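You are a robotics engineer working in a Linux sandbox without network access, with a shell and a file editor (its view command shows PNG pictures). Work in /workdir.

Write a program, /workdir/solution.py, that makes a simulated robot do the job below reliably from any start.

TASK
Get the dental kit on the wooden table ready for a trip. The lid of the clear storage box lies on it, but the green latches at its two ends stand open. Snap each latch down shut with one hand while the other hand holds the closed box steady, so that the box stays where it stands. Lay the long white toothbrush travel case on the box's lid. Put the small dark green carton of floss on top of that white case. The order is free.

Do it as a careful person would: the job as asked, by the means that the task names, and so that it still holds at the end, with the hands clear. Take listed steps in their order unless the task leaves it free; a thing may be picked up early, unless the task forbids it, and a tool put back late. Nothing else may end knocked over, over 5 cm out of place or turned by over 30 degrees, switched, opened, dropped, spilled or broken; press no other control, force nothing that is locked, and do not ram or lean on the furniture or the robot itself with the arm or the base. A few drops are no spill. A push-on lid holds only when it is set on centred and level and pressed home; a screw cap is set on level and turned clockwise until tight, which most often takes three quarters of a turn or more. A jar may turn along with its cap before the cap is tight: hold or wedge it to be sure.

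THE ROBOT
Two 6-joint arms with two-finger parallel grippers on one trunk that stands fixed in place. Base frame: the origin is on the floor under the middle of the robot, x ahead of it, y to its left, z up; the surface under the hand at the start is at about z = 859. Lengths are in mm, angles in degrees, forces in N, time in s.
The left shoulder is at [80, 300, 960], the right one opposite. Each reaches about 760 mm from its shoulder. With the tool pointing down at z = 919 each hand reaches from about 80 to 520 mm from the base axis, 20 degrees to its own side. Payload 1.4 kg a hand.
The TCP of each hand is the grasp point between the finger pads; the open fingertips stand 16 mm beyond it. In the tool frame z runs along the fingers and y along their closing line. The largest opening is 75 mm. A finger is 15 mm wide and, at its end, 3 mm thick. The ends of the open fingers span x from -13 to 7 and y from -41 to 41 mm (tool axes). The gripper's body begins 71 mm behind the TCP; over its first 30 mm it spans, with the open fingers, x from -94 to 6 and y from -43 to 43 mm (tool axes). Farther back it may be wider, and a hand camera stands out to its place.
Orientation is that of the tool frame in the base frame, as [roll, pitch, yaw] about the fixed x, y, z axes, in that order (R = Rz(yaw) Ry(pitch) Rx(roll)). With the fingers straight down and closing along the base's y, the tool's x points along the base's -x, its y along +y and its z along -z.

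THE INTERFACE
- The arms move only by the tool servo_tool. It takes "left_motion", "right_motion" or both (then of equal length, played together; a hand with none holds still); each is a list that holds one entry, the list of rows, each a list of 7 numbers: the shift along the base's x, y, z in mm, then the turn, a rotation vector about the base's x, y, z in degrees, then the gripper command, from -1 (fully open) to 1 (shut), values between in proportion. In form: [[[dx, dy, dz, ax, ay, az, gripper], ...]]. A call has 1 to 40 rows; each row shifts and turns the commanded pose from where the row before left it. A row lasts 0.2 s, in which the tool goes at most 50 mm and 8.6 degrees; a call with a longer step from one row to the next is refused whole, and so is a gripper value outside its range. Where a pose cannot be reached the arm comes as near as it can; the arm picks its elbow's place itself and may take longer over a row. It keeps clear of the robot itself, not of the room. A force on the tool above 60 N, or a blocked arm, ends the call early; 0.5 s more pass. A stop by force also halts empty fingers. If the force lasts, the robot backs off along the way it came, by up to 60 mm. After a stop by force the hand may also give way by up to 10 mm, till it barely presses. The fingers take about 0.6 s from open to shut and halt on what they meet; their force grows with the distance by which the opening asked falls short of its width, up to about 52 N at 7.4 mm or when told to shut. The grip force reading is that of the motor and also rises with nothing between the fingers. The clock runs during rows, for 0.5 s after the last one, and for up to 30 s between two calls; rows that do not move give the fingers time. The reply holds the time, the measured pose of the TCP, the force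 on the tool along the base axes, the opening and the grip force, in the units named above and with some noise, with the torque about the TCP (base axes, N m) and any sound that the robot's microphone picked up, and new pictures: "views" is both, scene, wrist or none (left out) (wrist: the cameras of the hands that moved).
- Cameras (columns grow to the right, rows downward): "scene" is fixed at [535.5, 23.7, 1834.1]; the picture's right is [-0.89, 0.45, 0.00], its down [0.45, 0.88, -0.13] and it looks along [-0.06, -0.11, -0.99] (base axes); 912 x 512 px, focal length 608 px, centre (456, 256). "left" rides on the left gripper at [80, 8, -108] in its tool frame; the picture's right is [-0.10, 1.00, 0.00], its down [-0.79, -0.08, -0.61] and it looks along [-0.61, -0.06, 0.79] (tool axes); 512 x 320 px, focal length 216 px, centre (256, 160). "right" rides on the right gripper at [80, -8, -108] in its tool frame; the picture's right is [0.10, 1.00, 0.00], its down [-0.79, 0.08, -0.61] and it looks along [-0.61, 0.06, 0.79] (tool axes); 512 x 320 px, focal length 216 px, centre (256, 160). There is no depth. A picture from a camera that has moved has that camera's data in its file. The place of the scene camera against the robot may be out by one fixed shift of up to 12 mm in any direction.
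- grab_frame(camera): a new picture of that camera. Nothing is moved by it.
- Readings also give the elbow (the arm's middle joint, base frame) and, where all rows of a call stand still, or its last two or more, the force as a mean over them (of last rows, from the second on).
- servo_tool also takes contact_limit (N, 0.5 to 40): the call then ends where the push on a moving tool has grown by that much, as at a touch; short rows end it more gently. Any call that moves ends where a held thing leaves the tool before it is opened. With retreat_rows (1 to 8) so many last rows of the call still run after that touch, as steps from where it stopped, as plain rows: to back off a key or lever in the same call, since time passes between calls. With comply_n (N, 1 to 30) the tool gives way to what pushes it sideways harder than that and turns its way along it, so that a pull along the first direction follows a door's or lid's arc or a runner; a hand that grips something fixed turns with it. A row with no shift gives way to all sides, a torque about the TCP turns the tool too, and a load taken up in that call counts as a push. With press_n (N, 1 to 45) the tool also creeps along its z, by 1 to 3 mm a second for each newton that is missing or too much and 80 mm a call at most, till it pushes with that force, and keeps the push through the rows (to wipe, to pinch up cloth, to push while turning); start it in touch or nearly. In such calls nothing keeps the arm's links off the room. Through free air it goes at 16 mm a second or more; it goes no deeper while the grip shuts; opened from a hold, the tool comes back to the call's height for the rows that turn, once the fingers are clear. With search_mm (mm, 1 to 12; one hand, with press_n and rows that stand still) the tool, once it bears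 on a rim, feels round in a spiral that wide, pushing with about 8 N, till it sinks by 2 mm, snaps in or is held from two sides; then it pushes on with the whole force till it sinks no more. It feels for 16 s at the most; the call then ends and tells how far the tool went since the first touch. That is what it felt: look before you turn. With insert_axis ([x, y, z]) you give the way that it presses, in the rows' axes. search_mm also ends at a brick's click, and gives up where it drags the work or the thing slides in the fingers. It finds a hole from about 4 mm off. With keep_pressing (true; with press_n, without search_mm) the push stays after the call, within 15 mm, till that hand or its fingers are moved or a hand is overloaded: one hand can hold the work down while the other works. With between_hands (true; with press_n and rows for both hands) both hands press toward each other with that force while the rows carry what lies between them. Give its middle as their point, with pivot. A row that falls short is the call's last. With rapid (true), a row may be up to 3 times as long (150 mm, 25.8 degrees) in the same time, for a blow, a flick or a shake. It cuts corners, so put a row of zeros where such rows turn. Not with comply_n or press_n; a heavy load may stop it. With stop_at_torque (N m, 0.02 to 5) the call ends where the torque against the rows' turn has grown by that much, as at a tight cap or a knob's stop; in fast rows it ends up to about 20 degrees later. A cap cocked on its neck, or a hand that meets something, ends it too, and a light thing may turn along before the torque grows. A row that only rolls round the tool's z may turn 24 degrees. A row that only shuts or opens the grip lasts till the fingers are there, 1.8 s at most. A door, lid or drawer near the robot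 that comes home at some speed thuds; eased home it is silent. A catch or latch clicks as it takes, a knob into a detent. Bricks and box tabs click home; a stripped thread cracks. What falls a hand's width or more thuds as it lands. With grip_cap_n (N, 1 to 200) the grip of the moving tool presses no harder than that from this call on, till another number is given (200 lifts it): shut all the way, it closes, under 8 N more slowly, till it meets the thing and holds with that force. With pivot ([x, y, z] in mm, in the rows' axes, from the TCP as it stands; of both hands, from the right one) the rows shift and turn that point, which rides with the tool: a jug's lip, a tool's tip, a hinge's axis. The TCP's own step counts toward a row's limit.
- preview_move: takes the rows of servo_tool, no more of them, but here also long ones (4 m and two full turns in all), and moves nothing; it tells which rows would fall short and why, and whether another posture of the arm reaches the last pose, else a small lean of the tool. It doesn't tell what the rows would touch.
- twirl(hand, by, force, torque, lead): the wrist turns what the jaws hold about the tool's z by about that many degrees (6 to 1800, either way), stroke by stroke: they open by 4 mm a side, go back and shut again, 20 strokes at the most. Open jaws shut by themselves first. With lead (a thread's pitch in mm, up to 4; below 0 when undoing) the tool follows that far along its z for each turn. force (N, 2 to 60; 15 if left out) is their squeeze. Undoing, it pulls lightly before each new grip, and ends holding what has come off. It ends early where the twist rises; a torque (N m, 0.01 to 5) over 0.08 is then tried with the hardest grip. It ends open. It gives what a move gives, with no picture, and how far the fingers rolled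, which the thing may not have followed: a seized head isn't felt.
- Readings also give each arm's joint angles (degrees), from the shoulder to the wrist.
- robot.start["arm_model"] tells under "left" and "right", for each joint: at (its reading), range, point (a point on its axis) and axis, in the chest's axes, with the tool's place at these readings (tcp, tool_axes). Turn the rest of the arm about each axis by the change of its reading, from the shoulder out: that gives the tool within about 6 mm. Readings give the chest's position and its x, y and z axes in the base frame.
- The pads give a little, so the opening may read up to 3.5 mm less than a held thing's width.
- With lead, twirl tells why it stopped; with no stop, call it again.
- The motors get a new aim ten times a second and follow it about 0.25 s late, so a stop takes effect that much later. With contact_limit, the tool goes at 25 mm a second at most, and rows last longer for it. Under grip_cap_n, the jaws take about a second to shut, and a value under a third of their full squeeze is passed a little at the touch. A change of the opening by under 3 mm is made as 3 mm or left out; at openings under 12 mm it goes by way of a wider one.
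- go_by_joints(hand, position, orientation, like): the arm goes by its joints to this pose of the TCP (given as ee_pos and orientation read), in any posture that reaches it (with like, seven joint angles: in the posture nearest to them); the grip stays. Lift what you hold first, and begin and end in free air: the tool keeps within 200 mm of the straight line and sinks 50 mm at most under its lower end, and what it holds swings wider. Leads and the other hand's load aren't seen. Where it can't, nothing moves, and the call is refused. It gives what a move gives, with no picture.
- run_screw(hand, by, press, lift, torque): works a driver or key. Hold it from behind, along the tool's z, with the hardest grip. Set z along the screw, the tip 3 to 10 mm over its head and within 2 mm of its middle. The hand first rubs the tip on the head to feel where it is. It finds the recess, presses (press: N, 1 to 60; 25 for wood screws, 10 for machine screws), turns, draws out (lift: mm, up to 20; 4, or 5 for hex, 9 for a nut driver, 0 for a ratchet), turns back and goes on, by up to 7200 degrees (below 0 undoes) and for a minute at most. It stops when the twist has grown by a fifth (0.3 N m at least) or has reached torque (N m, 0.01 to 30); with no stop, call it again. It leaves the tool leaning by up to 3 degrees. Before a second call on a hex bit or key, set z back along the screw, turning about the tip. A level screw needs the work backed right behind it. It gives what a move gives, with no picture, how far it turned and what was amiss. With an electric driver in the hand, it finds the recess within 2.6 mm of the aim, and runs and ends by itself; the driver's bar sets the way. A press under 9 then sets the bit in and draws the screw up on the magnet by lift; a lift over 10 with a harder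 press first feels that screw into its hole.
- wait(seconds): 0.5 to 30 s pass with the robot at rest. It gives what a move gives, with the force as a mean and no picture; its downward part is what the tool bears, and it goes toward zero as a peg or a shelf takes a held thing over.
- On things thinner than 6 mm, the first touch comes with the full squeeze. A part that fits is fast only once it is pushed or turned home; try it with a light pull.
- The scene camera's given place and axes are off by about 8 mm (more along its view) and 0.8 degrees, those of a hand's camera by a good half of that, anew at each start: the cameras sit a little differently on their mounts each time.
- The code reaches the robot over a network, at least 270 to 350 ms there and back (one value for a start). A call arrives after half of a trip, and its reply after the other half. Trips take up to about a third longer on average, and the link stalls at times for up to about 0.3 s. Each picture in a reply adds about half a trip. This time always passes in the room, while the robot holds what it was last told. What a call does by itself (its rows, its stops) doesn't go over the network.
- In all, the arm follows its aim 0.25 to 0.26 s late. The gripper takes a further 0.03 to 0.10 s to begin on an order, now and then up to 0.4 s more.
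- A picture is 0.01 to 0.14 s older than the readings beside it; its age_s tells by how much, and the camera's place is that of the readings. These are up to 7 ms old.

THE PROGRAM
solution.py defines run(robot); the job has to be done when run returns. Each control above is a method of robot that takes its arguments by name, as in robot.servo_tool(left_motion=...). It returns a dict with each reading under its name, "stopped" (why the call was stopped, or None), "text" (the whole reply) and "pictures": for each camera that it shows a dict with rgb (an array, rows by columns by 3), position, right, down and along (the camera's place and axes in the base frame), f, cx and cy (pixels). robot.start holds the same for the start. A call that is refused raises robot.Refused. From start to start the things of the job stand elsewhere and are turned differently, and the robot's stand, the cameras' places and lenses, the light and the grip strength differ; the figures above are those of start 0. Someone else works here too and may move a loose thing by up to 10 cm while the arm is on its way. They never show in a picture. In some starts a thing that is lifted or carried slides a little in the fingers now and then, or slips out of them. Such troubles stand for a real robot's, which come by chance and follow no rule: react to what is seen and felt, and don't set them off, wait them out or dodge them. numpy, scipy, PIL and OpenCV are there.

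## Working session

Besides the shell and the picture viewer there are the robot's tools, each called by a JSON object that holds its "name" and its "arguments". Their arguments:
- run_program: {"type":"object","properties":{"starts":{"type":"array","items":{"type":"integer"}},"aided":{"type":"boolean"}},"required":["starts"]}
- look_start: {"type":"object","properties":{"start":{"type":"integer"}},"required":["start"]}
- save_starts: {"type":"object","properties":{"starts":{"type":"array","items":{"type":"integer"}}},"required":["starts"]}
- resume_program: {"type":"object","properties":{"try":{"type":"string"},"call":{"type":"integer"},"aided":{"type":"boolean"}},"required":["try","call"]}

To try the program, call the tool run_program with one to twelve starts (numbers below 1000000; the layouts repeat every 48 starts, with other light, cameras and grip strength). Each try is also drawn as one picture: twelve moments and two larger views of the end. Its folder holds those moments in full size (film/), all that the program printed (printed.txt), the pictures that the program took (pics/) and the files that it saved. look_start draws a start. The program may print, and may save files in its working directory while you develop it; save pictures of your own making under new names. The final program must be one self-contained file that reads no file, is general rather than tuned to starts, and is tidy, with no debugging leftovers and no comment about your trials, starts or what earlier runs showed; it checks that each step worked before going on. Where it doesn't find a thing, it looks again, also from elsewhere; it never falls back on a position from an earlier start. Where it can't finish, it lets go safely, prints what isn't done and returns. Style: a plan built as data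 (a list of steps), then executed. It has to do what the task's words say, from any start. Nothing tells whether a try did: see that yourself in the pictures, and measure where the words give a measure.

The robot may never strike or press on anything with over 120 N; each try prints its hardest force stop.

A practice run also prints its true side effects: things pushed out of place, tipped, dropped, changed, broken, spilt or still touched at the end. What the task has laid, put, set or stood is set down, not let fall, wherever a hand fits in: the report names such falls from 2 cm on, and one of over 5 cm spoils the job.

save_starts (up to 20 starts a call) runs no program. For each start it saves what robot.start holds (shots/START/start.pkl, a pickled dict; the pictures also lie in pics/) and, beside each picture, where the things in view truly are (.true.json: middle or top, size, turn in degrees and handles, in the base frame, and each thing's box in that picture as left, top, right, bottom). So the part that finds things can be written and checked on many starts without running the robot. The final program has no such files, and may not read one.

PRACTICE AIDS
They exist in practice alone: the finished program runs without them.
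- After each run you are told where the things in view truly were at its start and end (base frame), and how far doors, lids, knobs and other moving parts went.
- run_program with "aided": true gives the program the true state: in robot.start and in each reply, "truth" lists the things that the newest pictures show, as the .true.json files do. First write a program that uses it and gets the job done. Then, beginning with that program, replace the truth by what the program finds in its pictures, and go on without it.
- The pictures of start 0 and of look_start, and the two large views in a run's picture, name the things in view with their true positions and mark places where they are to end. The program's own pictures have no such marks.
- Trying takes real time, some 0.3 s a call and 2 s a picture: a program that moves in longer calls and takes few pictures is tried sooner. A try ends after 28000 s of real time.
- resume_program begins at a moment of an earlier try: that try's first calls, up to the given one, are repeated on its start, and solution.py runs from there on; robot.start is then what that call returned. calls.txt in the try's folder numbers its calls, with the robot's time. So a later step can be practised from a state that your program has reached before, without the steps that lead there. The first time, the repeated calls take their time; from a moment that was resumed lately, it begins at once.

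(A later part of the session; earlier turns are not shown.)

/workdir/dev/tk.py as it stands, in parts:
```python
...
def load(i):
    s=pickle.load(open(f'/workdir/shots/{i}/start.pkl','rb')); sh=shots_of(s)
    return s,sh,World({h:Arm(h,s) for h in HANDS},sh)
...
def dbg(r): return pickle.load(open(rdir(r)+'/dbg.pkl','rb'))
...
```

```bash
cd /workdir && cat src/b_vision.py
```

```text
# ---------------------------------------------------------------- seeing

OUTLINE_POINTS = 56
WOOD = np.array([0.75, 0.60, 0.38])
# After balancing on the wood: the hue, the departures from it and the saturations at which likeness is 0 and 1.
COLOURS = dict(box=(76, (27, 15), (0.36, 0.58)), floss=(137, (42, 24), (0.28, 0.56)),
               shaded_floss=(112, (50, 34), (0.15, 0.35)),
               lozenges=(4, (18, 10), (0.58, 0.76)), tester=(44, (15, 7), (0.6, 0.76)))


def sample(image, pixels):
    """The image's values at pixels (..., 2) that lie between the grid's points."""
    flat = pixels.reshape(len(pixels), -1, 2).astype(np.float32)
    values = cv2.remap(image, flat, None, cv2.INTER_LINEAR, borderMode=cv2.BORDER_REPLICATE)
    return values.reshape(pixels.shape[:-1] + image.shape[2:])


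def fill_hull(image, pixels, value):
    if len(pixels):
        hull = cv2.convexHull(np.clip(pixels * 8, -8e4, 8e4).astype(np.int32))
        cv2.fillConvexPoly(image, hull, value, shift=3)


def match(evidence, outlines, rim):
    """At each pixel: how well the evidence fills these outlines, laid around it, and ends there."""
    half = np.minimum(abs(np.vstack(outlines)).max(0) + rim + 1, 400).astype(int)
    inside = np.zeros(2 * half[::-1] + 1, np.float32)
    for outline in outlines:
        fill_hull(inside, outline + half, 1)
    around = cv2.dilate(inside, cv2.getStructuringElement(cv2.MORPH_ELLIPSE, (2 * rim + 1,) * 2)) - inside
    kernel = 0.6 * inside / (inside.sum() + 1) - 0.4 * around / (around.sum() + 1)
    return cv2.filter2D(evidence, -1, kernel, borderType=cv2.BORDER_CONSTANT)


class Shot:
    """A picture with the readings at its time, and how much each pixel looks like each thing."""

    def __init__(self, camera, picture, joints, openings):
        self.camera, self.joints, self.openings = camera, joints, openings
        self.origin = np.array(picture["position"])
        self.axes = Rotation.from_matrix(np.c_[picture["right"], picture["down"], picture["along"]]).as_matrix()
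        self.focal, self.middle = picture["f"], np.array([picture["cx"], picture["cy"]]) - 0.5
        rgb = cv2.GaussianBlur(np.asarray(picture["rgb"], np.float32) / 255, (0, 0), 0.6)
        hue, saturation, value = cv2.split(cv2.cvtColor(rgb, cv2.COLOR_RGB2HSV))
        wood = rgb[(abs(hue - 39) < 17) & (abs(saturation - 0.55) < 0.2) & (value > 0.3)]
        if len(wood) > 2000:
            rgb *= WOOD / np.median(wood[wood[:, 0] >= np.median(wood[:, 0])], 0)
        hue, saturation, value = cv2.split(cv2.cvtColor(rgb, cv2.COLOR_RGB2HSV))
        self.tones = np.sqrt(rgb)
        self.likeness = {}
        for name, (middle, departures, saturations) in COLOURS.items():
            like = (ramp(abs((hue - middle + 180) % 360 - 180), *departures) * ramp(saturation, *saturations)
                    * ramp(value, 0.04, 0.1))
            self.likeness[name] = cv2.morphologyEx(like, cv2.MORPH_CLOSE, np.ones((5, 5)))
        shaded = 0.42 * self.likeness.pop("shaded_floss") * ramp(value, 0.58, 0.45)
        self.likeness["floss"] = np.maximum(self.likeness["floss"], shaded)
        self.likeness["case"] = ramp(saturation, 0.42, 0.25) * ramp(value, 0.25, 0.42)
        if camera == "scene":
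            self.likeness["case"] *= 0.5 + 0.5 * ramp(value, 0.62, 0.8)
        self.likeness["fingers"] = ramp(value, 0.42, 0.24)


@dataclass
class Thing:
    support: str = "table"      # the table, another thing or a hand
    attitude: np.ndarray = field(default_factory=lambda: np.eye(3))


@dataclass
class Fit:
    share: float                # of the visible outline that lies on edges in the picture
    weakest: float              # the same of the whole outline, for the part that has least of it
    cover: float                # how much of the thing's colour there is inside it
    surprise: float             # squared standard deviations from what was believed
    mean: np.ndarray
    covariance: np.ndarray

    def good(self):
        return bool(self.share > 0.58 and self.cover > 0.22 and self.surprise < 30)

    def merit(self):
        return self.share - 0.01 * self.surprise


class World:
    """What is believed about the things, the cameras and the joints. Methods that take a state
    work on stacks of states as well."""

    def __init__(self, arms, shots):
        self.arms, self.things, self.mounts = arms, {}, {}
        sizes = dict(table=1, scene=8, **{name: 1 for name in LATCH_END}, **{name: 9 for name in SIZES})
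        for hand in HANDS:
            sizes.update({hand: 8, hand + " joints": 6, hand + " slack": 6})
        sizes["shade"] = 1
        ends = np.cumsum(list(sizes.values()))
        self.at = {name: np.arange(end - size, end) for (name, size), end in zip(sizes.items(), ends)}
        self.mean, self.covariance = np.zeros(ends[-1]), np.zeros((ends[-1], ends[-1]))
        self.assume(self.at["table"], TABLE_HEIGHT, 8)
        # A camera's errors: shift, turn, focal length, and the pixels by which outlines swell.
        self.assume(self.at["scene"], 0, [10, 10, 12, 0.7, 0.7, 0.7, 0.005, 0.4])
        for name, size in SIZES.items():
            self.assume(self.at[name][6:], size, np.array(size) * (0.01 if name == "box" else 0.025))
        for name in LATCH_END:
            self.assume(self.at[name], 90, 3)
        for hand, arm in arms.items():
            shot = shots[hand]
            q = shot.joints[hand]
            tcp, axes = arm.pose(q)
            self.mounts[hand] = (shot.origin - tcp) @ axes, axes.T @ shot.axes
            self.assume(self.at[hand], 0, [3.5, 3.5, 3.5, 0.5, 0.5, 0.5, 0.008, 0.4])
            # The joints are off by degrees, yet together they move the tool by millimetres only.
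            lever = (arm.pose(q + np.eye(6))[0] - tcp) / 9
            block = np.ix_(*[self.at[hand + " joints"]] * 2)
            self.covariance[block] = np.linalg.inv(np.diag(np.array([1, 2.5, 3, 3.5, 2, 2]) ** -2) + lever @ lever.T)

    def assume(self, index, mean, deviation):
        """Start some entries of the state afresh."""
        self.mean[index] = mean
        self.covariance[index] = self.covariance[:, index] = 0
        self.covariance[index, index] = np.square(deviation)

    def get(self, name, state=None):
        return (self.mean if state is None else state)[..., self.at[name]]

    def joint_error(self, hand, state=None):
        return self.get(hand + " joints", state) + self.get(hand + " slack", state)

    def top(self, name, state=None):
        if name == "table":
            return self.get(name, state)[..., 0]
        values = self.get(name, state)
        return self.top(self.things[name].support, state) + values[..., 2] + values[..., 8]

    def block(self, name, state=None, joints=None):
        """Middle of the foot, axes and size of a thing; of a held one in the tool frame, unless joints are given."""
        thing, values = self.things[name], self.get(name, state)
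        origin, axes = values[..., :3], spin(values[..., 3:6]) @ thing.attitude
        if thing.support not in HANDS:
            origin = origin + self.top(thing.support, state)[..., None] * Z
        elif joints:
            tcp, tool = self.tool(thing.support, joints, state)
            origin, axes = tcp + apply(tool, origin), tool @ axes
        return origin, axes, values[..., 6:]

    def tool(self, hand, joints, state=None):
        return self.arms[hand].pose(joints[hand] + self.joint_error(hand, state))

    def hinge(self, latch, state=None):
        """A latch's hinge: its middle, and axes with x along it, y away from the box and z up."""
        origin, axes, size = self.block("box", state)
        axes = axes * [LATCH_END[latch], LATCH_END[latch], 1]
        return origin + apply(axes, size * [0, 0.5, 1] - [0, *HINGE_INSET]), axes

    def plate(self, latch, angle):
        """The block of a latch that stands open by this angle."""
        (origin, axes), (low, high) = self.hinge(latch), np.array(LATCH_PLATE)
        axes = axes @ rot(X, angle - 90)
        return origin + axes @ [0, (low[1] + high[1]) / 2, low[2]], axes, high - low

    def obstacles(self, but=()):
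        """Blocks around all that lies about, by name."""
        blocks = {name: self.block(name) for name, thing in self.things.items() if thing.support not in HANDS}
        if "box" in blocks:
            blocks.update({latch: self.plate(latch, self.get(latch)[0]) for latch in LATCH_END})
        return {name: block for name, block in blocks.items() if name not in but}

    def beneath(self, name, places):
        """What a thing would lie on at each of these places."""
        supports = np.full(places.shape[:-1], "table")
        for below in takewhile(name.__ne__, ("box", "case")):
            if below in self.obstacles():
                origin, axes, size = self.block(below)
                supports[(abs((places - origin)[..., :2] @ axes[:2, :2]) < size[:2] / 2).all(-1)] = below
        return supports

    def lay(self, name, support, place, yaw, doubt):
        """Believe that a thing lies on a support, at about this place and turn."""
        self.things[name] = Thing(support, rot(Z, yaw))
        self.assume(self.at[name][:6], [*place[:2], 0, 0, 0, 0], [doubt, doubt, 0.5, 0.3, 0.3, min(doubt, 10)])

    def hold(self, name, hand, joints):
        """Believe that a thing has been taken between the fingers."""
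        (origin, axes, size), (tcp, tool) = self.block(name), self.tool(hand, joints)
        foot = (origin - tcp) @ tool
        foot[1] = -axes[:, 2] @ tool[:, 1] * size[2] / 2
        self.things[name] = Thing(hand, tool.T @ axes)
        self.assume(self.at[name][:6], [*foot, 0, 0, 0], [2, 1, 2, 3, 3, 3])

    def doubt(self, name, deviation):
        """Allow for a thing having shifted and turned by about this much."""
        index = self.at[name][:6]
        self.covariance[index, index] += np.square(deviation)

    def points(self, part, shot, state=None):
        """The corners of a part; of a finger, the line that the hand's camera sees as its outline."""
        if part in LATCH_END:
            origin, axes = self.hinge(part, state)
            return placed(corners(*LATCH_PLATE), origin, axes @ rot(X, self.get(part, state)[..., 0] - 90))
        if part in SIZES:
            origin, axes, size = self.block(part, state, shot.joints)
            return placed((BAR if part == "case" else BRICK) * size[..., None, :], origin, axes)
        z, back, front, thick = FINGER.T
        line = np.vstack([np.c_[front, thick, z][-2::-1], np.c_[back, 0 * z, z][:-3]])
        line = (line + Y * shot.openings[shot.camera] / 2) * [1, 1 if part == "finger A" else -1, 1]
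        return placed(line, *self.tool(shot.camera, shot.joints, state))

    def camera(self, shot, state=None):
        error = self.get(shot.camera, state)
        origin, axes = self.mounts.get(shot.camera, (shot.origin, shot.axes))
        origin, axes = origin + error[..., :3], spin(error[..., 3:6]) @ axes
        if shot.camera in HANDS:
            tcp, tool = self.tool(shot.camera, shot.joints, state)
            origin, axes = tcp + apply(tool, origin), tool @ axes
        return origin, axes, shot.focal * (1 + error[..., 6])

    def project(self, points, shot, state=None):
        """Pixels and depths of points."""
        origin, axes, focal = self.camera(shot, state)
        local = (points - origin[..., None, :]) @ axes
        return local[..., :2] / np.maximum(local[..., 2:], 5) * focal[..., None, None] + shot.middle, local[..., 2]

    def clear_of_robot(self, shot):
        """1 where no part of the robot may be in the picture, else 0."""
        clear = np.zeros(shot.tones.shape[:2], np.float32)
        clear[3:-3, 3:-3] = 1
        rays = unit(np.vstack([corners((-1, -1, -1), (1, 1, 1)), np.eye(3), -np.eye(3)]))
        for hand, arm in self.arms.items():
            groups = hand_balls(shot.openings[hand])
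            centres, radii = arm.balls(shot.joints[hand] + self.joint_error(hand), np.vstack(groups))
            shells = centres[:, None] + rays * (1.1 * radii + (1.5 if hand == shot.camera else 10))[:, None, None]
            *pieces, links = np.split(shells, np.cumsum([len(group) for group in groups]))
            pieces = pieces[:3] if hand == shot.camera else pieces + [links[k:k + 2] for k in range(len(links) - 1)]
            for piece in pieces:
                pixels, depth = self.project(piece.reshape(-1, 3), shot)
                fill_hull(clear, pixels[depth > 10], 0)
        return clear

    def clear_view(self, part, shot):
        """1 where nothing may stand before the part in the picture, else 0."""
        if part.startswith("finger"):
            return np.ones(shot.tones.shape[:2], np.float32)
        clear, eye = self.clear_of_robot(shot), self.camera(shot)[0]
        middle = self.points(part, shot).mean(0)
        for other in [*self.things, *(LATCH_END if "box" in self.things else ())]:
            points = self.points(other, shot)
            if other == "box" and part in LATCH_END:
                points = points - 12 * Z
            origin, axes, size = self.obstacles()[other] if other in LATCH_END else self.block(other, None, shot.joints)
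            local = (points - origin) @ axes
            nearest = origin + axes @ np.clip((middle - origin) @ axes, local.min(0), local.max(0))
            if other != part and (eye - nearest) @ (nearest - middle) > 0:
                pixels, depth = self.project(points, shot)
                fill_hull(clear, pixels if depth.max() > 10 else [], 0)
        return clear

    def outline(self, part, shot, state):
        """Evenly spread places on a part's outline: their weights on its points, pixels and outward normals."""
        pixels, depth = self.project(self.points(part, shot, state), shot, state)
        if part.startswith("finger"):
            first, second = np.arange(len(pixels) - 1), np.arange(1, len(pixels))
        else:
            first = cv2.convexHull(pixels.astype(np.float32), returnPoints=False).ravel()
            second = np.roll(first, -1)
        sides = pixels[second] - pixels[first]
        run = np.r_[0, np.cumsum(norm(sides))]
        way = (np.arange(OUTLINE_POINTS) + 0.5) / OUTLINE_POINTS * run[-1]
        k = np.searchsorted(run, way) - 1
        share = ((way - run[k]) / norm(sides)[k])[:, None]
        weights = np.eye(len(pixels))[first[k]] * (1 - share) + np.eye(len(pixels))[second[k]] * share
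        places, normals = weights @ pixels, unit(sides[k])[:, ::-1] * [1, -1]
        normals *= np.sign(((places - pixels.mean(0)) * normals).sum())
        weights = weights / np.maximum(depth, 5)
        return weights / weights.sum(1, keepdims=True), places, normals

    def likely_shift(self, part, colour, shot, clear, states):
        """The shift in the picture that lays the part on its colour, within what the belief allows."""
        pixels = self.project(self.points(part, shot, states), shot, states)[0]
        middle = np.clip(pixels[0].mean(0), 0, np.array(clear.shape[::-1]) - 1).round()
        moves = (pixels[1:] - pixels[0]).mean(1) / 1e-3
        precision = np.linalg.inv(moves.T @ moves + 2 * np.eye(2))
        score = match((2 * shot.likeness[colour] - 1) * clear, [pixels[0] - middle], 5)
        shifts = np.dstack(np.meshgrid(*map(np.arange, clear.shape[::-1]))) - middle
        far = ((shifts @ precision) * shifts).sum(-1)
        return shifts.reshape(-1, 2)[np.argmax(score - 0.012 * far - (far > 25))]

    @staticmethod
    def edges(places, normals, reach, colour, shot, clear):
        """Along each normal the best edge that has the colour inside: its pixel, whether one was found,
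        and whether the place is in view."""
        steps = np.arange(-reach - 3, reach + 3.1, 0.5)
        lines = places[:, None] + steps[:, None] * normals[:, None]
        strip = lines[:, :, None] + (normals[:, ::-1] * [1, -1])[:, None, None] * np.array([[-1], [0], [1]])
        tones, likeness = sample(shot.tones, strip).mean(2), sample(shot.likeness[colour], strip).mean(2)
        k = np.arange(6, len(steps) - 6)
        inside, outside = (np.mean([likeness[:, k + side * d] for d in (3, 4, 5, 6)], 0) for side in (-1, 1))
        slope = norm(tones[:, k + 2] - tones[:, k - 2])
        score = slope * (0.2 + 0.2 * ramp(inside, 0.1, 0.5) + 0.6 * ramp(inside - outside, 0.05, 0.5))
        score *= ramp(inside - outside, -0.3, -0.05)
        best = (score * (1 - 0.4 * (steps[k] / reach) ** 2)).argmax(1)
        near = abs(np.arange(len(k)) - best[:, None]) <= 3
        peak = np.take_along_axis(score, best[:, None], 1)
        weights = over(score - 0.6 * peak) * near + 1e-9
        found = places + normals * (weights @ steps[k] / weights.sum(1))[:, None]
        in_view = sample(clear, np.stack([places - 2 * normals, places + 2 * normals], 1)).min(1) > 0.9
        return found, in_view & (peak[:, 0] > 0.03) & (sample(clear, found[:, None])[:, 0] > 0.9), in_view

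    def fit(self, name, shot, offset=0):
        """The belief as it would be with this thing's outline in this picture; None if that is out of view.
        The search for the outline starts offset pixels beside its likeliest place."""
        parts = dict(box=list(LATCH_END), fingers=["finger A", "finger B"]).get(name, [name])
        self.assume(self.at["shade"], 0, 1.2 * (name == "case"))    # which takes a rim off a round thing's outline
        values, vectors = np.linalg.eigh(self.covariance)
        root = (vectors * np.sqrt(over(values))).T
        nudges = np.vstack([np.zeros(len(root)), 1e-3 * root])
        views = {}
        for part in parts:
            if self.project(self.points(part, shot), shot)[1].min() > 15:
                clear = self.clear_view(part, shot)
                if sample(clear, self.outline(part, shot, self.mean)[1][:, None]).mean() > 0.3:
                    views[part] = clear, self.likely_shift(part, name, shot, clear, self.mean + nudges) + offset
        if not views:
            return None
        change = np.zeros(len(root))
        for turn, (reach, tolerance) in enumerate(((7, 4), (6, 2.5), (4, 1.5), (3, 1))):
            targets = []
            for part, (clear, shift) in views.items():
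                weights, places, normals = self.outline(part, shot, self.mean + change @ root)
                found, valid, in_view = self.edges(places + shift * (turn == 0), normals, reach, name, shot, clear)
                targets.append((part, weights[in_view], normals[in_view], found[in_view], valid[in_view]))
            valid = np.concatenate([target[-1] for target in targets])
            if len(valid) < 12:
                return None
            for _ in range(3):
                states, misses, noise = self.mean + change @ root + nudges, [], []
                for part, weights, normals, found, _ in targets:
                    pixels, depth = self.project(weights @ self.points(part, shot, states), shot, states)
                    scale = shot.focal / np.maximum(depth[0], 15)
                    swell = self.get(shot.camera, states)[:, 7:] - self.get("shade", states) * scale
                    misses.append(((pixels - found) * normals).sum(-1) + swell)
                    noise.append(np.hypot(1.0, 0.6 * scale))
                misses = np.hstack(misses) / np.concatenate(noise)
                slopes = (misses[1:] - misses[0]) / 1e-3
                trust = 0.4 * valid / (1 + (misses[0] / tolerance) ** 2) ** 2
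                information = (slopes * trust) @ slopes.T + np.eye(len(root))
                change -= np.linalg.solve(information, slopes @ (trust * misses[0]) + change)
        mean, colours = self.mean + change @ root, [0]
        for part, (clear, _) in views.items():
            inside = np.zeros_like(clear)
            fill_hull(inside, self.outline(part, shot, mean)[1], 1)
            colours.extend(shot.likeness[name][inside * clear > 0])
        hits = valid & (abs(misses[0]) < 1.3)
        owners = np.repeat(list(views), [len(target[-1]) for target in targets])
        return Fit(hits.mean(), min(hits[owners == part].sum() for part in parts) / OUTLINE_POINTS, np.mean(colours),
                   change @ change, mean, root.T @ np.linalg.solve(information, root))

    def confirm(self, name, shot, may_have_moved=False):
        """Take in a thing's outline. True if it is about where believed, False if not, None if out of view."""
        fit = self.fit(name, shot)
        if fit and fit.share < 0.72 and shot.camera in HANDS:
            others = (self.fit(name, shot, offset) for offset in ((5, 0), (-5, 0), (0, 5), (0, -5)))
            fit = next((other for other in others if other and other.good() and other.share > 0.78), fit)
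        if fit and may_have_moved:
            before = self.covariance.copy()
            self.doubt(name, (7, 0, 6, 3, 12, 3) if self.things[name].support in HANDS else (20, 20, 0, 0, 0, 10))
            moved, self.covariance = self.fit(name, shot), before
            if moved and moved.good() and moved.merit() > fit.merit() + 0.06:
                fit = moved
        if not (fit and fit.good()):
            return fit and False
        if name in self.obstacles() and self.things[name].support != self.beneath(name, self.get(name, fit.mean)[:3]):
            return False
        self.mean, self.covariance = fit.mean, fit.covariance
        return True

    def observe(self, shot, loose=()):
        """Take in a picture, last of all the things that may have moved; tells of each what confirm tells."""
        if shot.camera in HANDS:
            self.assume(self.at[shot.camera + " slack"], 0, [0.25, 0.25, 0.3, 0.4, 0.4, 0.4])
            if shot.openings[shot.camera] > 70:
                self.confirm("fingers", shot)
        names = sorted(self.things, key=lambda name: (name in loose and name != "box", list(SIZES).index(name)))
        return {name: self.confirm(name, shot, name in loose) for name in names}

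    def candidates(self, name, support, shot, yaws):
        """The likeliest places and turns of a thing on a support, from the picture seen as if from above."""
        cell = 3
        self.lay(name, support, (0, 0), 0, 0)
        shapes = [self.points(part, shot) for part in (LATCH_END if name == "box" else [name])]
        grid = np.dstack(np.broadcast_arrays(*np.meshgrid(np.arange(200, 950, cell), np.arange(-600, 600, cell)),
                                             np.mean(shapes, (0, 1))[2]))
        pixels, depth = self.project(grid, shot)
        evidence = sample((2 * shot.likeness[name] - 1) * self.clear_of_robot(shot), pixels) * (depth > 20)
        scores = np.array([match(evidence, [(shape @ rot(Z, yaw).T)[:, :2] / cell for shape in shapes], 4)
                           for yaw in yaws])
        score, found = scores.max(0), []
        grazing = unit(self.camera(shot)[0] - grid)[..., 2] < 0.45
        score[grazing | (self.beneath(name, grid) != support)] = 0
        for _ in range(3):
            index = np.unravel_index(score.argmax(), score.shape)
            if score[index] > (0.45 if shot.camera in HANDS else 0.3):
                found.append((score[index], grid[index], yaws[scores[(slice(None), *index)].argmax()]))
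            score[norm(grid - grid[index]) < 40] = 0
        return found

    def variants(self, name):
        """Other ways in which a thing may be now: a handicap, and what to assume."""
        if name == "box":
            index = np.concatenate([self.at[latch] for latch in LATCH_END])
            return [(0.1, (index, angles, 20)) for angles in product((10, 80), repeat=2)]
        small, middle, long = np.sort(self.get(name)[6:])
        faces = [(middle, long, small), (small, long, middle), (small, middle, long)][:3 if long < 70 else 2]
        return [(0.15 if size[2] > small else -0.1, (self.at[name][6:], size, 0.7)) for size in faces
                if name in GRIP_FORCE and size[2] != self.get(name)[8]]

    def find(self, name, shot):
        """Search a picture for a thing, wherever and however it lay before."""
        before = best = self.mean.copy(), self.covariance.copy(), dict(self.things)
        last_yaw = heading(self.block(name)[1][:, 0]) if name in self.things else 0
        variants, turns, best_score = [(0, ([], 0, 0))] + self.variants(name), [0], 0
        if shot.camera in HANDS:
            turns = range(0, 180, 30) if max(SIZES[name]) < 70 else (0, -10, 10)
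        for support in ["table"] + [below for below in RAISED.get(name, ()) if below in self.obstacles()]:
            self.mean, self.covariance = before[0].copy(), before[1].copy()
            candidates = self.candidates(name, support, shot, last_yaw + np.arange(-90, 90, 6))
            for (score, place, yaw), (handicap, assumed), turn in product(candidates, variants, turns):
                self.mean, self.covariance = before[0].copy(), before[1].copy()
                self.assume(*assumed)
                self.lay(name, support, place, yaw + turn, 60)
                fit = self.fit(name, shot)
                if fit and fit.good() and fit.share > 0.68 and fit.weakest > 0.27 and fit.cover > 0.46:
                    score += fit.merit() + 0.5 * fit.cover - handicap
                    if score > best_score:
                        best_score, best = score, (fit.mean, fit.covariance, dict(self.things))
        self.mean, self.covariance, self.things = best
        return best_score > 0
```

```bash
cd /workdir && cat dev/mk.sh; cat dev/hook.py; cat dev/ed.py; ls dev; ls; ls tries 2>/dev/null | tail
```

```text
cd /workdir; cat src/[a-d]_*.py > solution.py; [ "$1" = final ] || cat dev/hook.py >> solution.py; python3 -m py_compile solution.py

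# ---- dev hook
import pickle, copy, time, traceback
_run=run
def run(robot):
    np.set_printoptions(suppress=True,precision=1,linewidth=250)
    L=open('log.txt','w'); D=[]; T={}; N=[0]; W=[None]; B=[None]; MV=[]
    def say(*a): print(*a,file=L,flush=True)
    def note(r):
        t=r.get('truth')
        if t:
            if isinstance(t,dict): t=t.get('things',t)
            T.update({x['name']:x for x in t})
        for p in (r.get('pictures') or {}).values(): p['call']=N[0]
    class Proxy:
        start=robot.start; Refused=robot.Refused
        def __getattr__(s,k):
            def f(**kw):
                r=getattr(robot,k)(**kw); N[0]+=1; note(r)
                ex=[l for l in r['text'].split('\n') if l.startswith('heard') or 'reach' in l or 'stopp' in l or 'itself' in l]
                if ex or r['stopped']: say('   #%d'%N[0],r['stopped'],ex)
                MV.append((N[0],kw,{k:v for k,v in r.items() if k not in('pictures','truth')}))
                return r
            return f
    note(robot.start)
    def wrap(cls,name,before=None,after=None):
        f=getattr(cls,name)
        def g(s,*a,**k):
            if before: before(s,*a,**k)
            r=f(s,*a,**k)
            if after: after(r,s,*a,**k)
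            return r
        setattr(cls,name,g)
    def meta(r,s,camera,picture,*a): s.meta={k:v for k,v in picture.items() if k!='rgb'}
    wrap(Shot,'__init__',None,meta)
    wrap(Body,'__init__',lambda s,*a:B.__setitem__(0,s))
    F=[]
    def snap(w): return w.mean.copy(),w.covariance.copy(),copy.deepcopy({k:vars(t) for k,t in w.things.items()})
    def pre(kind):
        def f(w,*a,**k):
            W[0]=w; F.clear(); sh=[x for x in a if isinstance(x,Shot)][0]
            D.append(dict(kind=kind,args=[x for x in a if x is not sh],kw=k,shot=(sh.camera,sh.meta,sh.joints,sh.openings),before=snap(w),truth=dict(T),mounts=w.mounts))
        return f
    def post(r,w,*a,**k):
        d=D[-1]; d['after']=snap(w); c=d['shot'][0]; j=''
        if c in HANDS: j=w.tool(c,d['shot'][2])[0]-w.tool(c,d['shot'][2],d['before'][0])[0]
        say('  ',len(D)-1,d['kind'],'#%d'%d['shot'][1]['call'],c,d['args'],j,*(F if d['kind']!='find' else sorted([f for f in F if '!' not in f],key=lambda f:int(f[3:].split('/')[0]))[-2:]),r if d['kind']=='find' else '')
    wrap(World,'observe',pre('observe'),post); wrap(World,'find',pre('find'),post)
    wrap(World,'fit',None,lambda f,w,n,s,*a:f and F.append('%s%s%.0f/%.0f/%.0f'%(n[:2],' ' if f.good() else '!',f.share*100,f.cover*100,f.surprise)))
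    for n in('survey','shut_latch','put','withdraw','make_safe','search','release'):
        if hasattr(Job,n): wrap(Job,n,lambda s,*a,n=n,**k:say(n,a,'#%d'%N[0],'cpu %.0f'%time.process_time()))
    wrap(Job,'check_held',lambda s,h,n:say('   width',s.body.openings[h],'#%d'%N[0]))
    wrap(Planner,'transfer',None,lambda r,s,*a:r[0]<300 and say('   plan',a,round(r[0]),r[1]))
    wrap(Planner,'latching',None,lambda r,s,*a:say('   plan',*vars(r).values()))
    wrap(Trouble,'__init__',lambda s,*a:say('TROUBLE',*a,'#%d'%N[0]))
    def fol(r,s,h,path,step=30,within=None,free=True):
        if step<=18: say('   go',h,'#%d'%N[0],'err',s.arms[h].pose(s.true(h))[0]-s.arms[h].pose(np.atleast_2d(path)[-1])[0],'F',np.array(MV[-1][2][h+'_force']))
    wrap(Body,'follow',None,fol)
    try: _run(Proxy())
    except Exception: say(traceback.format_exc()); raise
    finally:
        say('END #%d'%N[0],'cpu %.0f'%time.process_time()); pickle.dump((D,MV,{k:v for k,v in robot.start.items() if k!='pictures'}),open('dbg.pkl','wb'))
import glob
def sub(f,*pairs):
    f=glob.glob('/workdir/src/'+f+'_*.py')[0] if len(f)==1 else f; s=open(f).read()
    for a,b in zip(pairs[::2],pairs[1::2]):
        if isinstance(a,tuple):
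            assert s.count(a[0])==1,(f,a,s.count(a[0])); i=s.index(a[0]); j=s.index(a[1],i+1) if a[1] else len(s); s=s[:i]+b+s[j:]
        else:
            assert s.count(a)==1,(f,a,s.count(a)); s=s.replace(a,b)
    open(f,'w').write(s)
a1.py
a2.py
a3.py
a4.py
col.py
col2.py
e1.py
e2.py
e3.py
e4.py
ed.py
fits.pkl
fits2.pkl
geo.py
hook.py
lib0.py
m0.png
m1.png
m2.png
m3.png
m4.png
mk.sh
mock.py
mont.py
rep.py
replay.py
show.py
summ.py
summ2.py
t1.py
t10.py
t11.py
t12.py
t13.py
t14.py
t15.py
t16.py
t17.py
t18.py
t19.py
t2.py
t20.py
t21.py
t22.py
t23.py
t24.py
t25.py
t26.py
t27.py
t28.py
t29.py
t3.py
t30.py
t31.py
t32.py
t33.py
t34.py
t4.py
t40.py
t41.py
t42.py
t43.py
t44.py
t5.py
t6.py
t7.py
t8.py
t9.py
tips.py
tk.py
vis0.py
x1.py
x2.py
x3.py
x4.py
z.png
__pycache__
dev
pics
runs
shots
solution.py
src
start0
```

```bash
cd /workdir/dev && cat mock.py; cat t42.py; cat t41.py; cat rep.py; cat t19.py; ls ../runs | tail -20
```

```text
"""mock.py START[:events] ...   events: m(ove) s(lip out) b(locked) n(o click at first) d(eaf) t(ipped)"""
import sys,os,inspect,copy,pickle,time
os.environ['OMP_NUM_THREADS']=os.environ['OPENBLAS_NUM_THREADS']='1'
from t4 import *
COL=dict(case=(.9,.89,.85),floss=(.08,.5,.2),lozenges=(.75,.1,.06),tester=(.8,.6,.08))
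class Mock:
    class Refused(Exception): pass
    def __init__(s,i,ev):
        st,sh,_=load(i); s.w=true_world(i); s.ev=list(ev); s.rng=np.random.default_rng(i); s.t=0; s.hits=set(); s.pressed=set()
        s.q=dict(sh['left'].joints); s.cmd={h:s.w.arms[h].pose(s.q[h]) for h in HANDS}; s.open=dict.fromkeys(HANDS,75.); s.pics=st['pictures']; s.sh=sh
        s.start={**st,**s.reply(list(sh))}
    def reply(s,cams=(),text='',stopped=None):
        r=dict(text=text,stopped=stopped,t=s.t,pictures={c:s.render(c) for c in cams})
        for h in HANDS: r.update({h+'_joint angles':np.insert(s.q[h],2,0).round(1).tolist(),h+'_gripper_width':s.open[h],h+'_force':[0,0,0]})
        return r
    def render(s,c):
        w=s.w; sh=copy.copy(s.sh[c]); sh.joints,sh.openings=dict(s.q),dict(s.open); im=np.zeros(sh.tones.shape,np.float32)+WOOD.astype(np.float32)
        eye=w.camera(sh)[0]; parts=[]
        for p in [*w.things,*LATCH_END]:
            pts=w.points(p,sh); sup=w.things[p].support if p in w.things else 'box'
            parts.append((dict(table=0,box=1e3,case=2e3).get(sup,3e3)+500*(p=='case' and sup=='box')-norm(pts.mean(0)-eye),pts,COL.get(p,(.5,.43,.28) if p=='box' else (.45,.55,.15))))
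        for _,pts,col in sorted(parts,key=lambda x:x[0]):
            px,d=w.project(pts,sh)
            if d.min()>5: fill_hull(im,px,col)
        if c in HANDS:
            for f in('finger A','finger B'): fill_hull(im,w.project(w.points(f,sh),sh)[0],(.1,.1,.1))
        else: im[cv2.dilate(w.clear_of_robot(sh),np.ones((9,9)))==0]=.15
        return dict(s.pics[c],rgb=np.clip(im*255+s.rng.normal(size=im.shape)*2,0,255).astype(np.uint8))
    def settle(s,n,o,yaw):
        s.w.things.pop(n); s.w.lay(n,str(s.w.beneath(n,o)),o,yaw,1)
    def free_spot(s,n,o,r):
        for k in range(999):
            p=o+np.r_[s.rng.uniform(-r-k*.3,r+k*.3,2),0]; y=s.rng.uniform(0,180); sz=s.w.get(n)[6:]
            pts=placed(np.vstack([BRICK*sz*[1,f,1] for f in(.2,.6,1)]),np.r_[p[:2],s.w.top('table')],rot(Z,y))
            if all(block_distance(pts,b).min()>6 for b in s.w.obstacles((n,)).values()): return p,y
    def event(s,e,p):
        if e in s.ev and s.rng.random()<p: s.ev.remove(e); return True
    def go_by_joints(s,hand,position,orientation,like):
        s.cmd[hand]=np.array(position),Rotation.from_euler('xyz',orientation,degrees=True).as_matrix(); s.q[hand]=s.w.arms[hand].solve(*s.cmd[hand]); return s.reply()
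    def servo_tool(s,views=None,grip_cap_n=None,**kw):
        w=s.w; fr={f.function:f.frame for f in inspect.stack(0)}; text=''; hands=[h for h in HANDS if h+'_motion' in kw]; assert len(hands)==len(kw); P=Planner(w)
        for h in hands:
            rows=np.array(kw[h+'_motion'][0]); arm=w.arms[h]; s.t+=(len(rows)*.2+.9)/len(hands)
            assert 1<=len(rows)<=40 and norm(rows[:,:3]).max()<=50 and norm(rows[:,3:6]).max()<=8.6 and abs(rows[:,6]).max()<=1,rows
            held=next((n for n,t in w.things.items() if t.support==h),None)
            for k,row in enumerate(rows):
                s.cmd[h]=s.cmd[h][0]+row[:3],spin(row[3:6])@s.cmd[h][1]
                if 'press' in fr or ('fold_latch' in fr and fr['follow'].f_locals['step']==3 and k>=len(rows)-3): s.pressed.add(h)
                elif norm(arm.pose(s.q[h])[0]-s.cmd[h][0])<12 or not row[:6].any(): s.pressed.discard(h)
                if h not in s.pressed:
                    c=arm.solve(*s.cmd[h]); s.q[h]=np.clip(s.q[h],c-.85*Body.FRICTION,c+.85*Body.FRICTION)
                    if not('follow' in fr and fr['follow'].f_locals['step']<=10 and not fr['follow'].f_locals['within']):
                        g=P.gaps(h,s.q[h],P.load(h,s.open[h])); s.hits|={(h[0],n,[k for k in('rise','travel','follow','drive') if k in fr][0]) for n,x in zip(['table','trunk',*w.obstacles()],g) if x<-12 and n not in LATCH_END}
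                if held and norm(row[:3])>9 and s.event('s',.15):
                    o,A,_=w.block(held,None,s.q); s.settle(held,*((o,heading(A[:,0])+20) if w.beneath(held,o)!='table' else s.free_spot(held,o,15))); s.open[h]=0
                    if s.event('t',1): w.mean[w.at[held][[6,8]]]=w.mean[w.at[held][[8,6]]]
                    print('  slip',held,w.things[held].support); held=None
                if norm(row[:3])>9 and s.event('b',.01): s.cmd[h]=arm.pose(s.q[h]+1); print('  block',[k for k in fr if k in('put','shut_latch','survey','press')],held); return s.reply(stopped='blocked')
            aim=(1-rows[-1,6])*37.5
            if held and aim>s.open[h]:
                o,A,_=w.block(held,None,s.q); s.settle(held,o,heading(A[:,0])); held=None
            if not held:
                s.open[h]=aim
                for n in GRIP_FORCE:
                    o,A,sz=w.block(n); p,R=arm.pose(s.q[h])
                    if aim<1 and block_distance(p+14*R[:,2],(o,A,sz))<0 and grip_cap_n: w.hold(n,h,s.q); s.open[h]=sz[abs(A.T@R[:,1]).argmax()]
                    elif w.things[n].support=='table' and 60<norm(p-o)<130 and s.event('m',.3): s.settle(n,*s.free_spot(n,o,70)); print('  move',n,w.block(n)[0]-o)
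        if 'press' in fr and fr['drive'].f_locals['and_back']:
            assert len(fr['drive'].f_locals['marks'])<=41; s.np=getattr(s,'np',0)+1
            p=w.tool(fr['shut_latch'].f_locals['way'].pusher,s.q)[0]; l=min(LATCH_END,key=lambda l:norm(w.hinge(l)[0]-p)); w.mean[w.at[l]]=10
            if 'd' not in s.ev and s.np>(5 if 'n' in s.ev else 1): text='heard: click'; w.mean[w.at[l]]=0
        return s.reply({None:[],'scene':['scene'],'wrist':hands}[views],text)
for a in sys.argv[1:]:
    i,_,ev=a.partition(':'); os.makedirs('/tmp/mock/'+a,exist_ok=True); os.chdir('/tmp/mock/'+a); print('==',a); t=time.time()
    G={'__name__':'__main__'}; exec(compile(open('/workdir/solution.py').read(),'/workdir/solution.py','exec'),G); m=Mock(int(i),ev); G['run'](m); w=m.w
    print(' ',[float(w.get(l)[0]) for l in LATCH_END],*[(w.things[n].support,((w.block(n)[0]-w.block(b)[0])@w.block(b)[1])[:2].round()) for n,b in(('case','box'),('floss','case'))],m.hits or '','t%.0f cpu%.0f'%(m.t,time.time()-t),*[l[7:].strip()[:60] for l in open('log.txt') if l.startswith('TROUBLE')][:6],sep=' | ',flush=True)
"""per latch attempt: box truth before; holder and pusher tips (base frame shift) per pulse"""
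from tk import *
import re
for run in sys.argv[1:]:
    D,MV,st=dbg(run); L=open(rdir(run)+'/log.txt').read(); R={n:r for n,_,r in MV}
    for m in re.finditer(r"shut_latch \('(latch .)',\) #(\d+)(?:(?!shut_latch).)*?plan latch . (\w+) \w+ (-?\d) \[([^\]]*)\] \[([^\]]*)\](.*?)\n(?=(?:shut_latch|put|make_safe|END)[^#]*#(\d+))",L,re.S):
        l,a,h,f,pu,ho,_,b=m.groups(); out=[]
        k=max(i for i,d in enumerate(D) if d['shot'][1]['call']<=int(b)); w=recall(run,k,'after')[0]; o,A=w.hinge(l)
        t=D[k]['truth'][NAMES['box']]; t2=D[min(k+2,len(D)-1)]['truth'][NAMES['box']]
        for n,kw,r in MV:
            if int(a)<n<=int(b) and len([x for x in kw if '_motion' in x])==2:
                out.append(' '.join(str(((np.array(r[x+'_ee_pos'])-R[n-1][x+'_ee_pos'])@A).round().astype(int)) for x in(h,OTHER[h])).replace('  ',' ').replace('[ ','[')+('!' if 'click' in r['text'] else ''))
        print(run,l[-1],h[0],'err',(err(w,'box',D[k]['truth'])[:3]@A).round(),'moved',((np.array(t2['centre'])-t['centre'])@A)[:2].round(),round((t2['yaw']-t['yaw']+180)%360-180),'|',' ; '.join(out))
import sys,glob,pickle,re
sys.path.insert(0,'..')
from solution import *
np.set_printoptions(suppress=True,precision=1,linewidth=200)
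for a in sys.argv[1:]:
    run,s,lo,hi=a.split(':'); d=f'../runs/{run}_start{s}'; print(a)
    D,MV,st=pickle.load(open(d+'/dbg.pkl','rb'))
    arms={h:Arm(h,st) for h in HANDS}; J=lambda r,h:np.delete(np.array(r[h+'_joint angles'],float),2)
    cmd={h:arms[h].pose(J(st,h)) for h in HANDS}
    for k,(n,kw,r) in enumerate(MV):
        if 'position' in kw: cmd[kw['hand']]=np.array(kw['position']),Rotation.from_euler('xyz',kw['orientation'],degrees=True).as_matrix()
        for h in HANDS:
            if h+'_motion' in kw:
                rows=np.array(kw[h+'_motion'][0])
                for row in rows: cmd[h]=cmd[h][0]+row[:3],spin(row[3:6])@cmd[h][1]
                if int(lo)<=n<=int(hi): print(n,len(rows),'cmd',cmd[h][0],'tcp',arms[h].pose(J(r,h))[0],'q',J(r,h)[:4],'lead',(arms[h].solve(*cmd[h])-J(r,h))[:4])
from tk import *
import re
for r in sys.argv[1:]:
    d=rdir(r); L=open(d+'/log.txt').read().split('\n'); o=[]
    for l in L:
        if 'ended early' in l: continue
        if l.startswith(('TROUBLE','END','   #')) or 'Error' in l:
            l=re.sub(r"None |approached as far as the arm can: row \d+ |TROUBLE |[\[\]'\"]|heard: |; the commanded pose.*",'',l.strip()); o.append(l[:130])
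    print('==',d[14:],*o[:12],sep=' | ')
"""tip corner (y,z) in the believed hinge frame through every latch attempt"""
from tk import *
import re
for run in sys.argv[1:]:
    D,MV,st=dbg(run); L=open(rdir(run)+'/log.txt').read(); 
    for m in re.finditer(r"shut_latch \('(latch .)',\) #(\d+)(?:(?!shut_latch).)*?plan latch . (\w+) \w+ (-?\d) \[([^\]]*)\](.*?)\n(?=(?:shut_latch|put|make_safe|END)[^#]*#(\d+))",L,re.S):
        l,a,h,f,pu,_,b=m.groups(); f=int(f); out=[]; W={}
        for n,kw,r in MV:
            if int(a)<n<=int(b) and h+'_motion' in kw and not kw.get('views'):
                k=max(i for i,d in enumerate(D) if d['shot'][1]['call']<=n)
                if k not in W: W[k]=recall(run,k,'after')[0]
                w=W[k]; j={x:np.delete(np.array(r[x+'_joint angles']),2) for x in HANDS}; p,R=w.tool(h,j); o,A=w.hinge(l)
                t=(p+R@(fingertip(f)-TIP_HALF*np.tanh(4*A[:,1]@R))-o)@A
                if t[2]<36 and norm(t)<70: out.append('%s%.0f,%.0f%s%s'%('P' if OTHER[h]+'_motion' in kw else '',t[1],t[2],'!CLICK' if 'click' in r['text'] else '','!STOP' if r['stopped'] else ''))
        print(run,l[-1],h[0],f,'lean%.0f'%norm(np.array(pu.split()[:2],float)),*out)
021_start72
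022_start48
022_start49
022_start57
022_start59
022_start61
022_start68
022_start73
022_start75
022_start76
022_start77
022_start78
022_start79
023_start75
024_start75
025_start75
026_start57
027_start57
028_start57
029_start57
```

```bash
cd /workdir/dev && cat tk.py | head -50; python3 - <<'E'
import pickle,glob,collections
c=collections.Counter()
for d in sorted(glob.glob('../runs/0[12]*')):
    try: D,MV,st=pickle.load(open(d+'/dbg.pkl','rb'))
    except Exception as e: continue
    for n,kw,r in MV:
        for l in r['text'].splitlines():
            if l.startswith('heard'):
                two=len([x for x in kw if '_motion' in x])
                c[(l[:60],two)]+=1
                if two==1 and 'click' in l: print(d,n,l)
print(c)
E
```

```text
import sys,pickle,json,time,glob,os
for _f in sorted(glob.glob('/workdir/src/[a-d]_*.py')): exec(compile(open(_f).read(),_f,'exec'))
np.set_printoptions(suppress=True,precision=1,linewidth=200)
NAMES={'box':'clear storage box','case':'toothbrush travel case','floss':'mint floss pack','lozenges':'throat lozenges pack','tester':'battery tester'}
def shots_of(rep,last=None):
    r=rep if 'left_ee_pos' in rep else last
    j={h:np.delete(np.array(r[h+'_joint angles'],float),2) for h in HANDS}; o={h:r[h+'_gripper_width'] for h in HANDS}
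    return {c:Shot(c,p,j,o) for c,p in rep.get('pictures',{}).items()}
def truth(rep):
    t=rep['truth']
    if isinstance(t,dict): t=t.get('things',t)
    return {x['name']:x for x in t}
def start_truth(i):
    T={}
    for c in('left','right','scene'): T.update({x['name']:x for x in json.load(open(f'/workdir/shots/{i}/pics/000_{c}.true.json'))['things']})
    return T
def err(w,n,T,joints=None):
    t=T.get(NAMES[n])
    if t is None or n not in w.things: return None
    o,A,s=w.block(n,None,joints); c=o+A[:,2]*s[2]/2
    y=heading(A[:,0])-t['yaw']-(90 if t['size'][0]>t['size'][1] else 0)
    return np.r_[c-t['centre'],(y+90)%180-90]
def draw(w,shot,rgb,k=1):
    im=rgb.copy(); cl=w.clear_of_robot(shot); im[...,2]=np.where(cl>0,im[...,2],np.minimum(im[...,2].astype(int)+50,255))
    im=cv2.resize(im,None,fx=k,fy=k,interpolation=cv2.INTER_CUBIC if k>1 else cv2.INTER_AREA)
    for p in [n for n in w.things if n!='box']+(list(LATCH_END) if 'box' in w.things else [])+(['finger A','finger B'] if shot.camera in HANDS else []):
        px,d=w.project(w.points(p,shot),shot)
        if d.min()<10: continue
        q=(np.clip((px+.5)*k-.5,-3000,3000)*16).astype(np.int32); f=p.startswith('fi')
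        cv2.polylines(im,[q if f else cv2.convexHull(q)],not f,(255,0,255),1,cv2.LINE_AA,4)
    return im
def sheet(tiles,cols,out='/workdir/dev/z.png'):
    h=max(t.shape[0] for t in tiles); wd=max(t.shape[1] for t in tiles)
    M=np.zeros((h*((len(tiles)+cols-1)//cols),wd*cols,3),np.uint8)
    for k,t in enumerate(tiles): M[k//cols*h:k//cols*h+t.shape[0],k%cols*wd:k%cols*wd+t.shape[1]]=t
    cv2.imwrite(out,M[...,::-1])
def label(im,s):
    im=np.ascontiguousarray(im); cv2.putText(im,str(s),(4,14),0,.45,(0,0,0),3); cv2.putText(im,str(s),(4,14),0,.45,(255,255,0),1); return im
def load(i):
    s=pickle.load(open(f'/workdir/shots/{i}/start.pkl','rb')); sh=shots_of(s)
    return s,sh,World({h:Arm(h,s) for h in HANDS},sh)
import functools,copy
def rdir(r): return r if os.path.isdir(r) else sorted(glob.glob('/workdir/runs/'+(r.replace(':','_start') if ':' in r else '*_start'+r)))[-1]
@functools.lru_cache(4)
def dbg(r): return pickle.load(open(rdir(r)+'/dbg.pkl','rb'))
def recall(r,k,when='before'):
    D,MV,st=dbg(r); d=D[k]; c,meta,j,o=d['shot']
    mp=dict(zip([0]+[n for n,kw,_ in MV if kw.get('views')],sorted({int(os.path.basename(f).split('_')[0]) for f in glob.glob(rdir(r)+'/pics/*.png')})))
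    rgb=np.ascontiguousarray(cv2.imread('%s/pics/%03d_%s.png'%(rdir(r),mp[meta['call']],c))[...,::-1]); sh=Shot(c,dict(meta,rgb=rgb),j,o)
    w=World({h:Arm(h,st) for h in HANDS},{h:sh for h in HANDS}); w.mounts=d['mounts']; m,P,th=copy.deepcopy(d[when]); k_=len(w.mean)-len(m); w.mean,w.covariance=np.pad(m,(0,k_)),np.pad(P,(0,k_)); w.things={k:Thing(**v) for k,v in th.items()}
../runs/014_start13 32 heard: click
../runs/014_start13 73 heard: click
../runs/014_start26 35 heard: click
../runs/014_start26 58 heard: click
../runs/014_start26 74 heard: click
../runs/014_start26 78 heard: click, click
../runs/014_start26 89 heard: click
../runs/016_start11 129 heard: click
Counter({('heard: click', 2): 89, ('heard: click', 1): 7, ('heard: click, click', 1): 1, ('heard: thud, thud, thud', 1): 1, ('heard: crack', 1): 1})
```

```bash
cd /workdir/dev && python3 t19.py 014:13 014:26 016:11; python3 rep.py 014:13 014:26 016:11; ls ../runs/014_start26; cat ../runs/014_start26/*.txt | grep -i -n "latch" | head -20
```

```text
016:11 A l 0 lean17 16,28 17,29 19,-19 19,-20 13,-24 18,-18 13,-17 19,-21 20,-19 13,-22 P13,-21 P9,-20!CLICK 21,-19
016:11 B r -1 lean78 18,25 16,26 20,-18 20,-18 4,-27 19,-20 19,-19 18,-19 7,-24 20,-16 21,-15 20,-15 9,-18 P1,-26 P5,-21 P4,-21 P1,-25 31,-16 28,-18
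016:11 B r -1 lean75 16,13 19,30 19,-18 17,-24 7,-24 P3,-30 P2,-30 P4,-27 P6,-26 33,-14 32,-13 32,-18
016:11 B r -1 lean73 17,31 17,27 21,-11 20,-16 10,-23 18,-17 18,-16 19,-14 12,-19 19,-9!CLICK 9,-14 P2,-19 20,-18
== | 014_start13 | #32 click | the latch has not clicked #33 | the box is not seen where it was #50 | #73 click | the latch has not clicked #74 | #93 click | a latch stands open #150 | a latch stands open #152 | a latch stands open #154 | #179 click | END #184 cpu 52
== | 014_start26 | the latch has not clicked #33 | #35 click | #52 click | #58 click | the box is not seen where it was #59 | #74 click | the box is not seen where it was #75 | #78 click, click | #89 click | the box is not seen where it was #90 | #93 stopped in row 16 (left hand): the held thing left the tool | the case cannot be reached #145
== | 016_start11 | #37 click | the latch has not clicked #69 | the latch has not clicked #98 | #129 click | END #179 cpu 52
calls.txt
dbg.pkl
film
film.png
log.txt
pics
printed.txt
solution.py
220:shut_latch ('latch A',) #15 cpu 5
227:TROUBLE the latch has not clicked #33
230:shut_latch ('latch A',) #38 cpu 10
233:   plan ('left', 'latch A', 1) 32 [-69.1 -26.4  -7.4 -22.5]
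241:shut_latch ('latch B',) #54 cpu 15
242:   plan ('left', 'latch B', 0) 0 [  -3.    -9.7 -158.    -0.1]
243:   plan ('left', 'latch B', 1) 5 [   0.6  -10.1 -137.6   -0. ]
244:   plan ('left', 'latch B', -1) 6 [  -3.6  -14.3 -161.6    0. ]
245:   plan ('right', 'latch B', 0) 1 [ -4.1 -20.5 147.3   0.1]
246:   plan ('right', 'latch B', 1) 7 [  6.4 -31.2 121.9   0.3]
247:   plan ('right', 'latch B', -1) 6 [ -1.  -19.1 122.8   0.4]
253:shut_latch ('latch B',) #62 cpu 21
263:   plan ('left', 'latch B', 0) 2 [  -3.8  -31.8 -125.7   -0.3]
264:   plan ('left', 'latch B', 1) 7 [   0.1  -25.5 -121.5   -0.5]
265:   plan ('left', 'latch B', -1) 7 [-12.6 -26.5  75.5  -0.4]
266:   plan ('right', 'latch B', 0) 14 [ 20.3 -65.8 -83.7 -15.1]
267:   plan ('right', 'latch B', 1) 21 [ 49.2 -64.  111.6 -18.1]
268:   plan ('right', 'latch B', -1) 22 [ 18.5 -71.  -87.6 -22.2]
275:shut_latch ('latch B',) #78 cpu 31
282:   plan ('left', 'latch B', 0) 2 [   2.7  -26.5 -130.9   -0.9]
```

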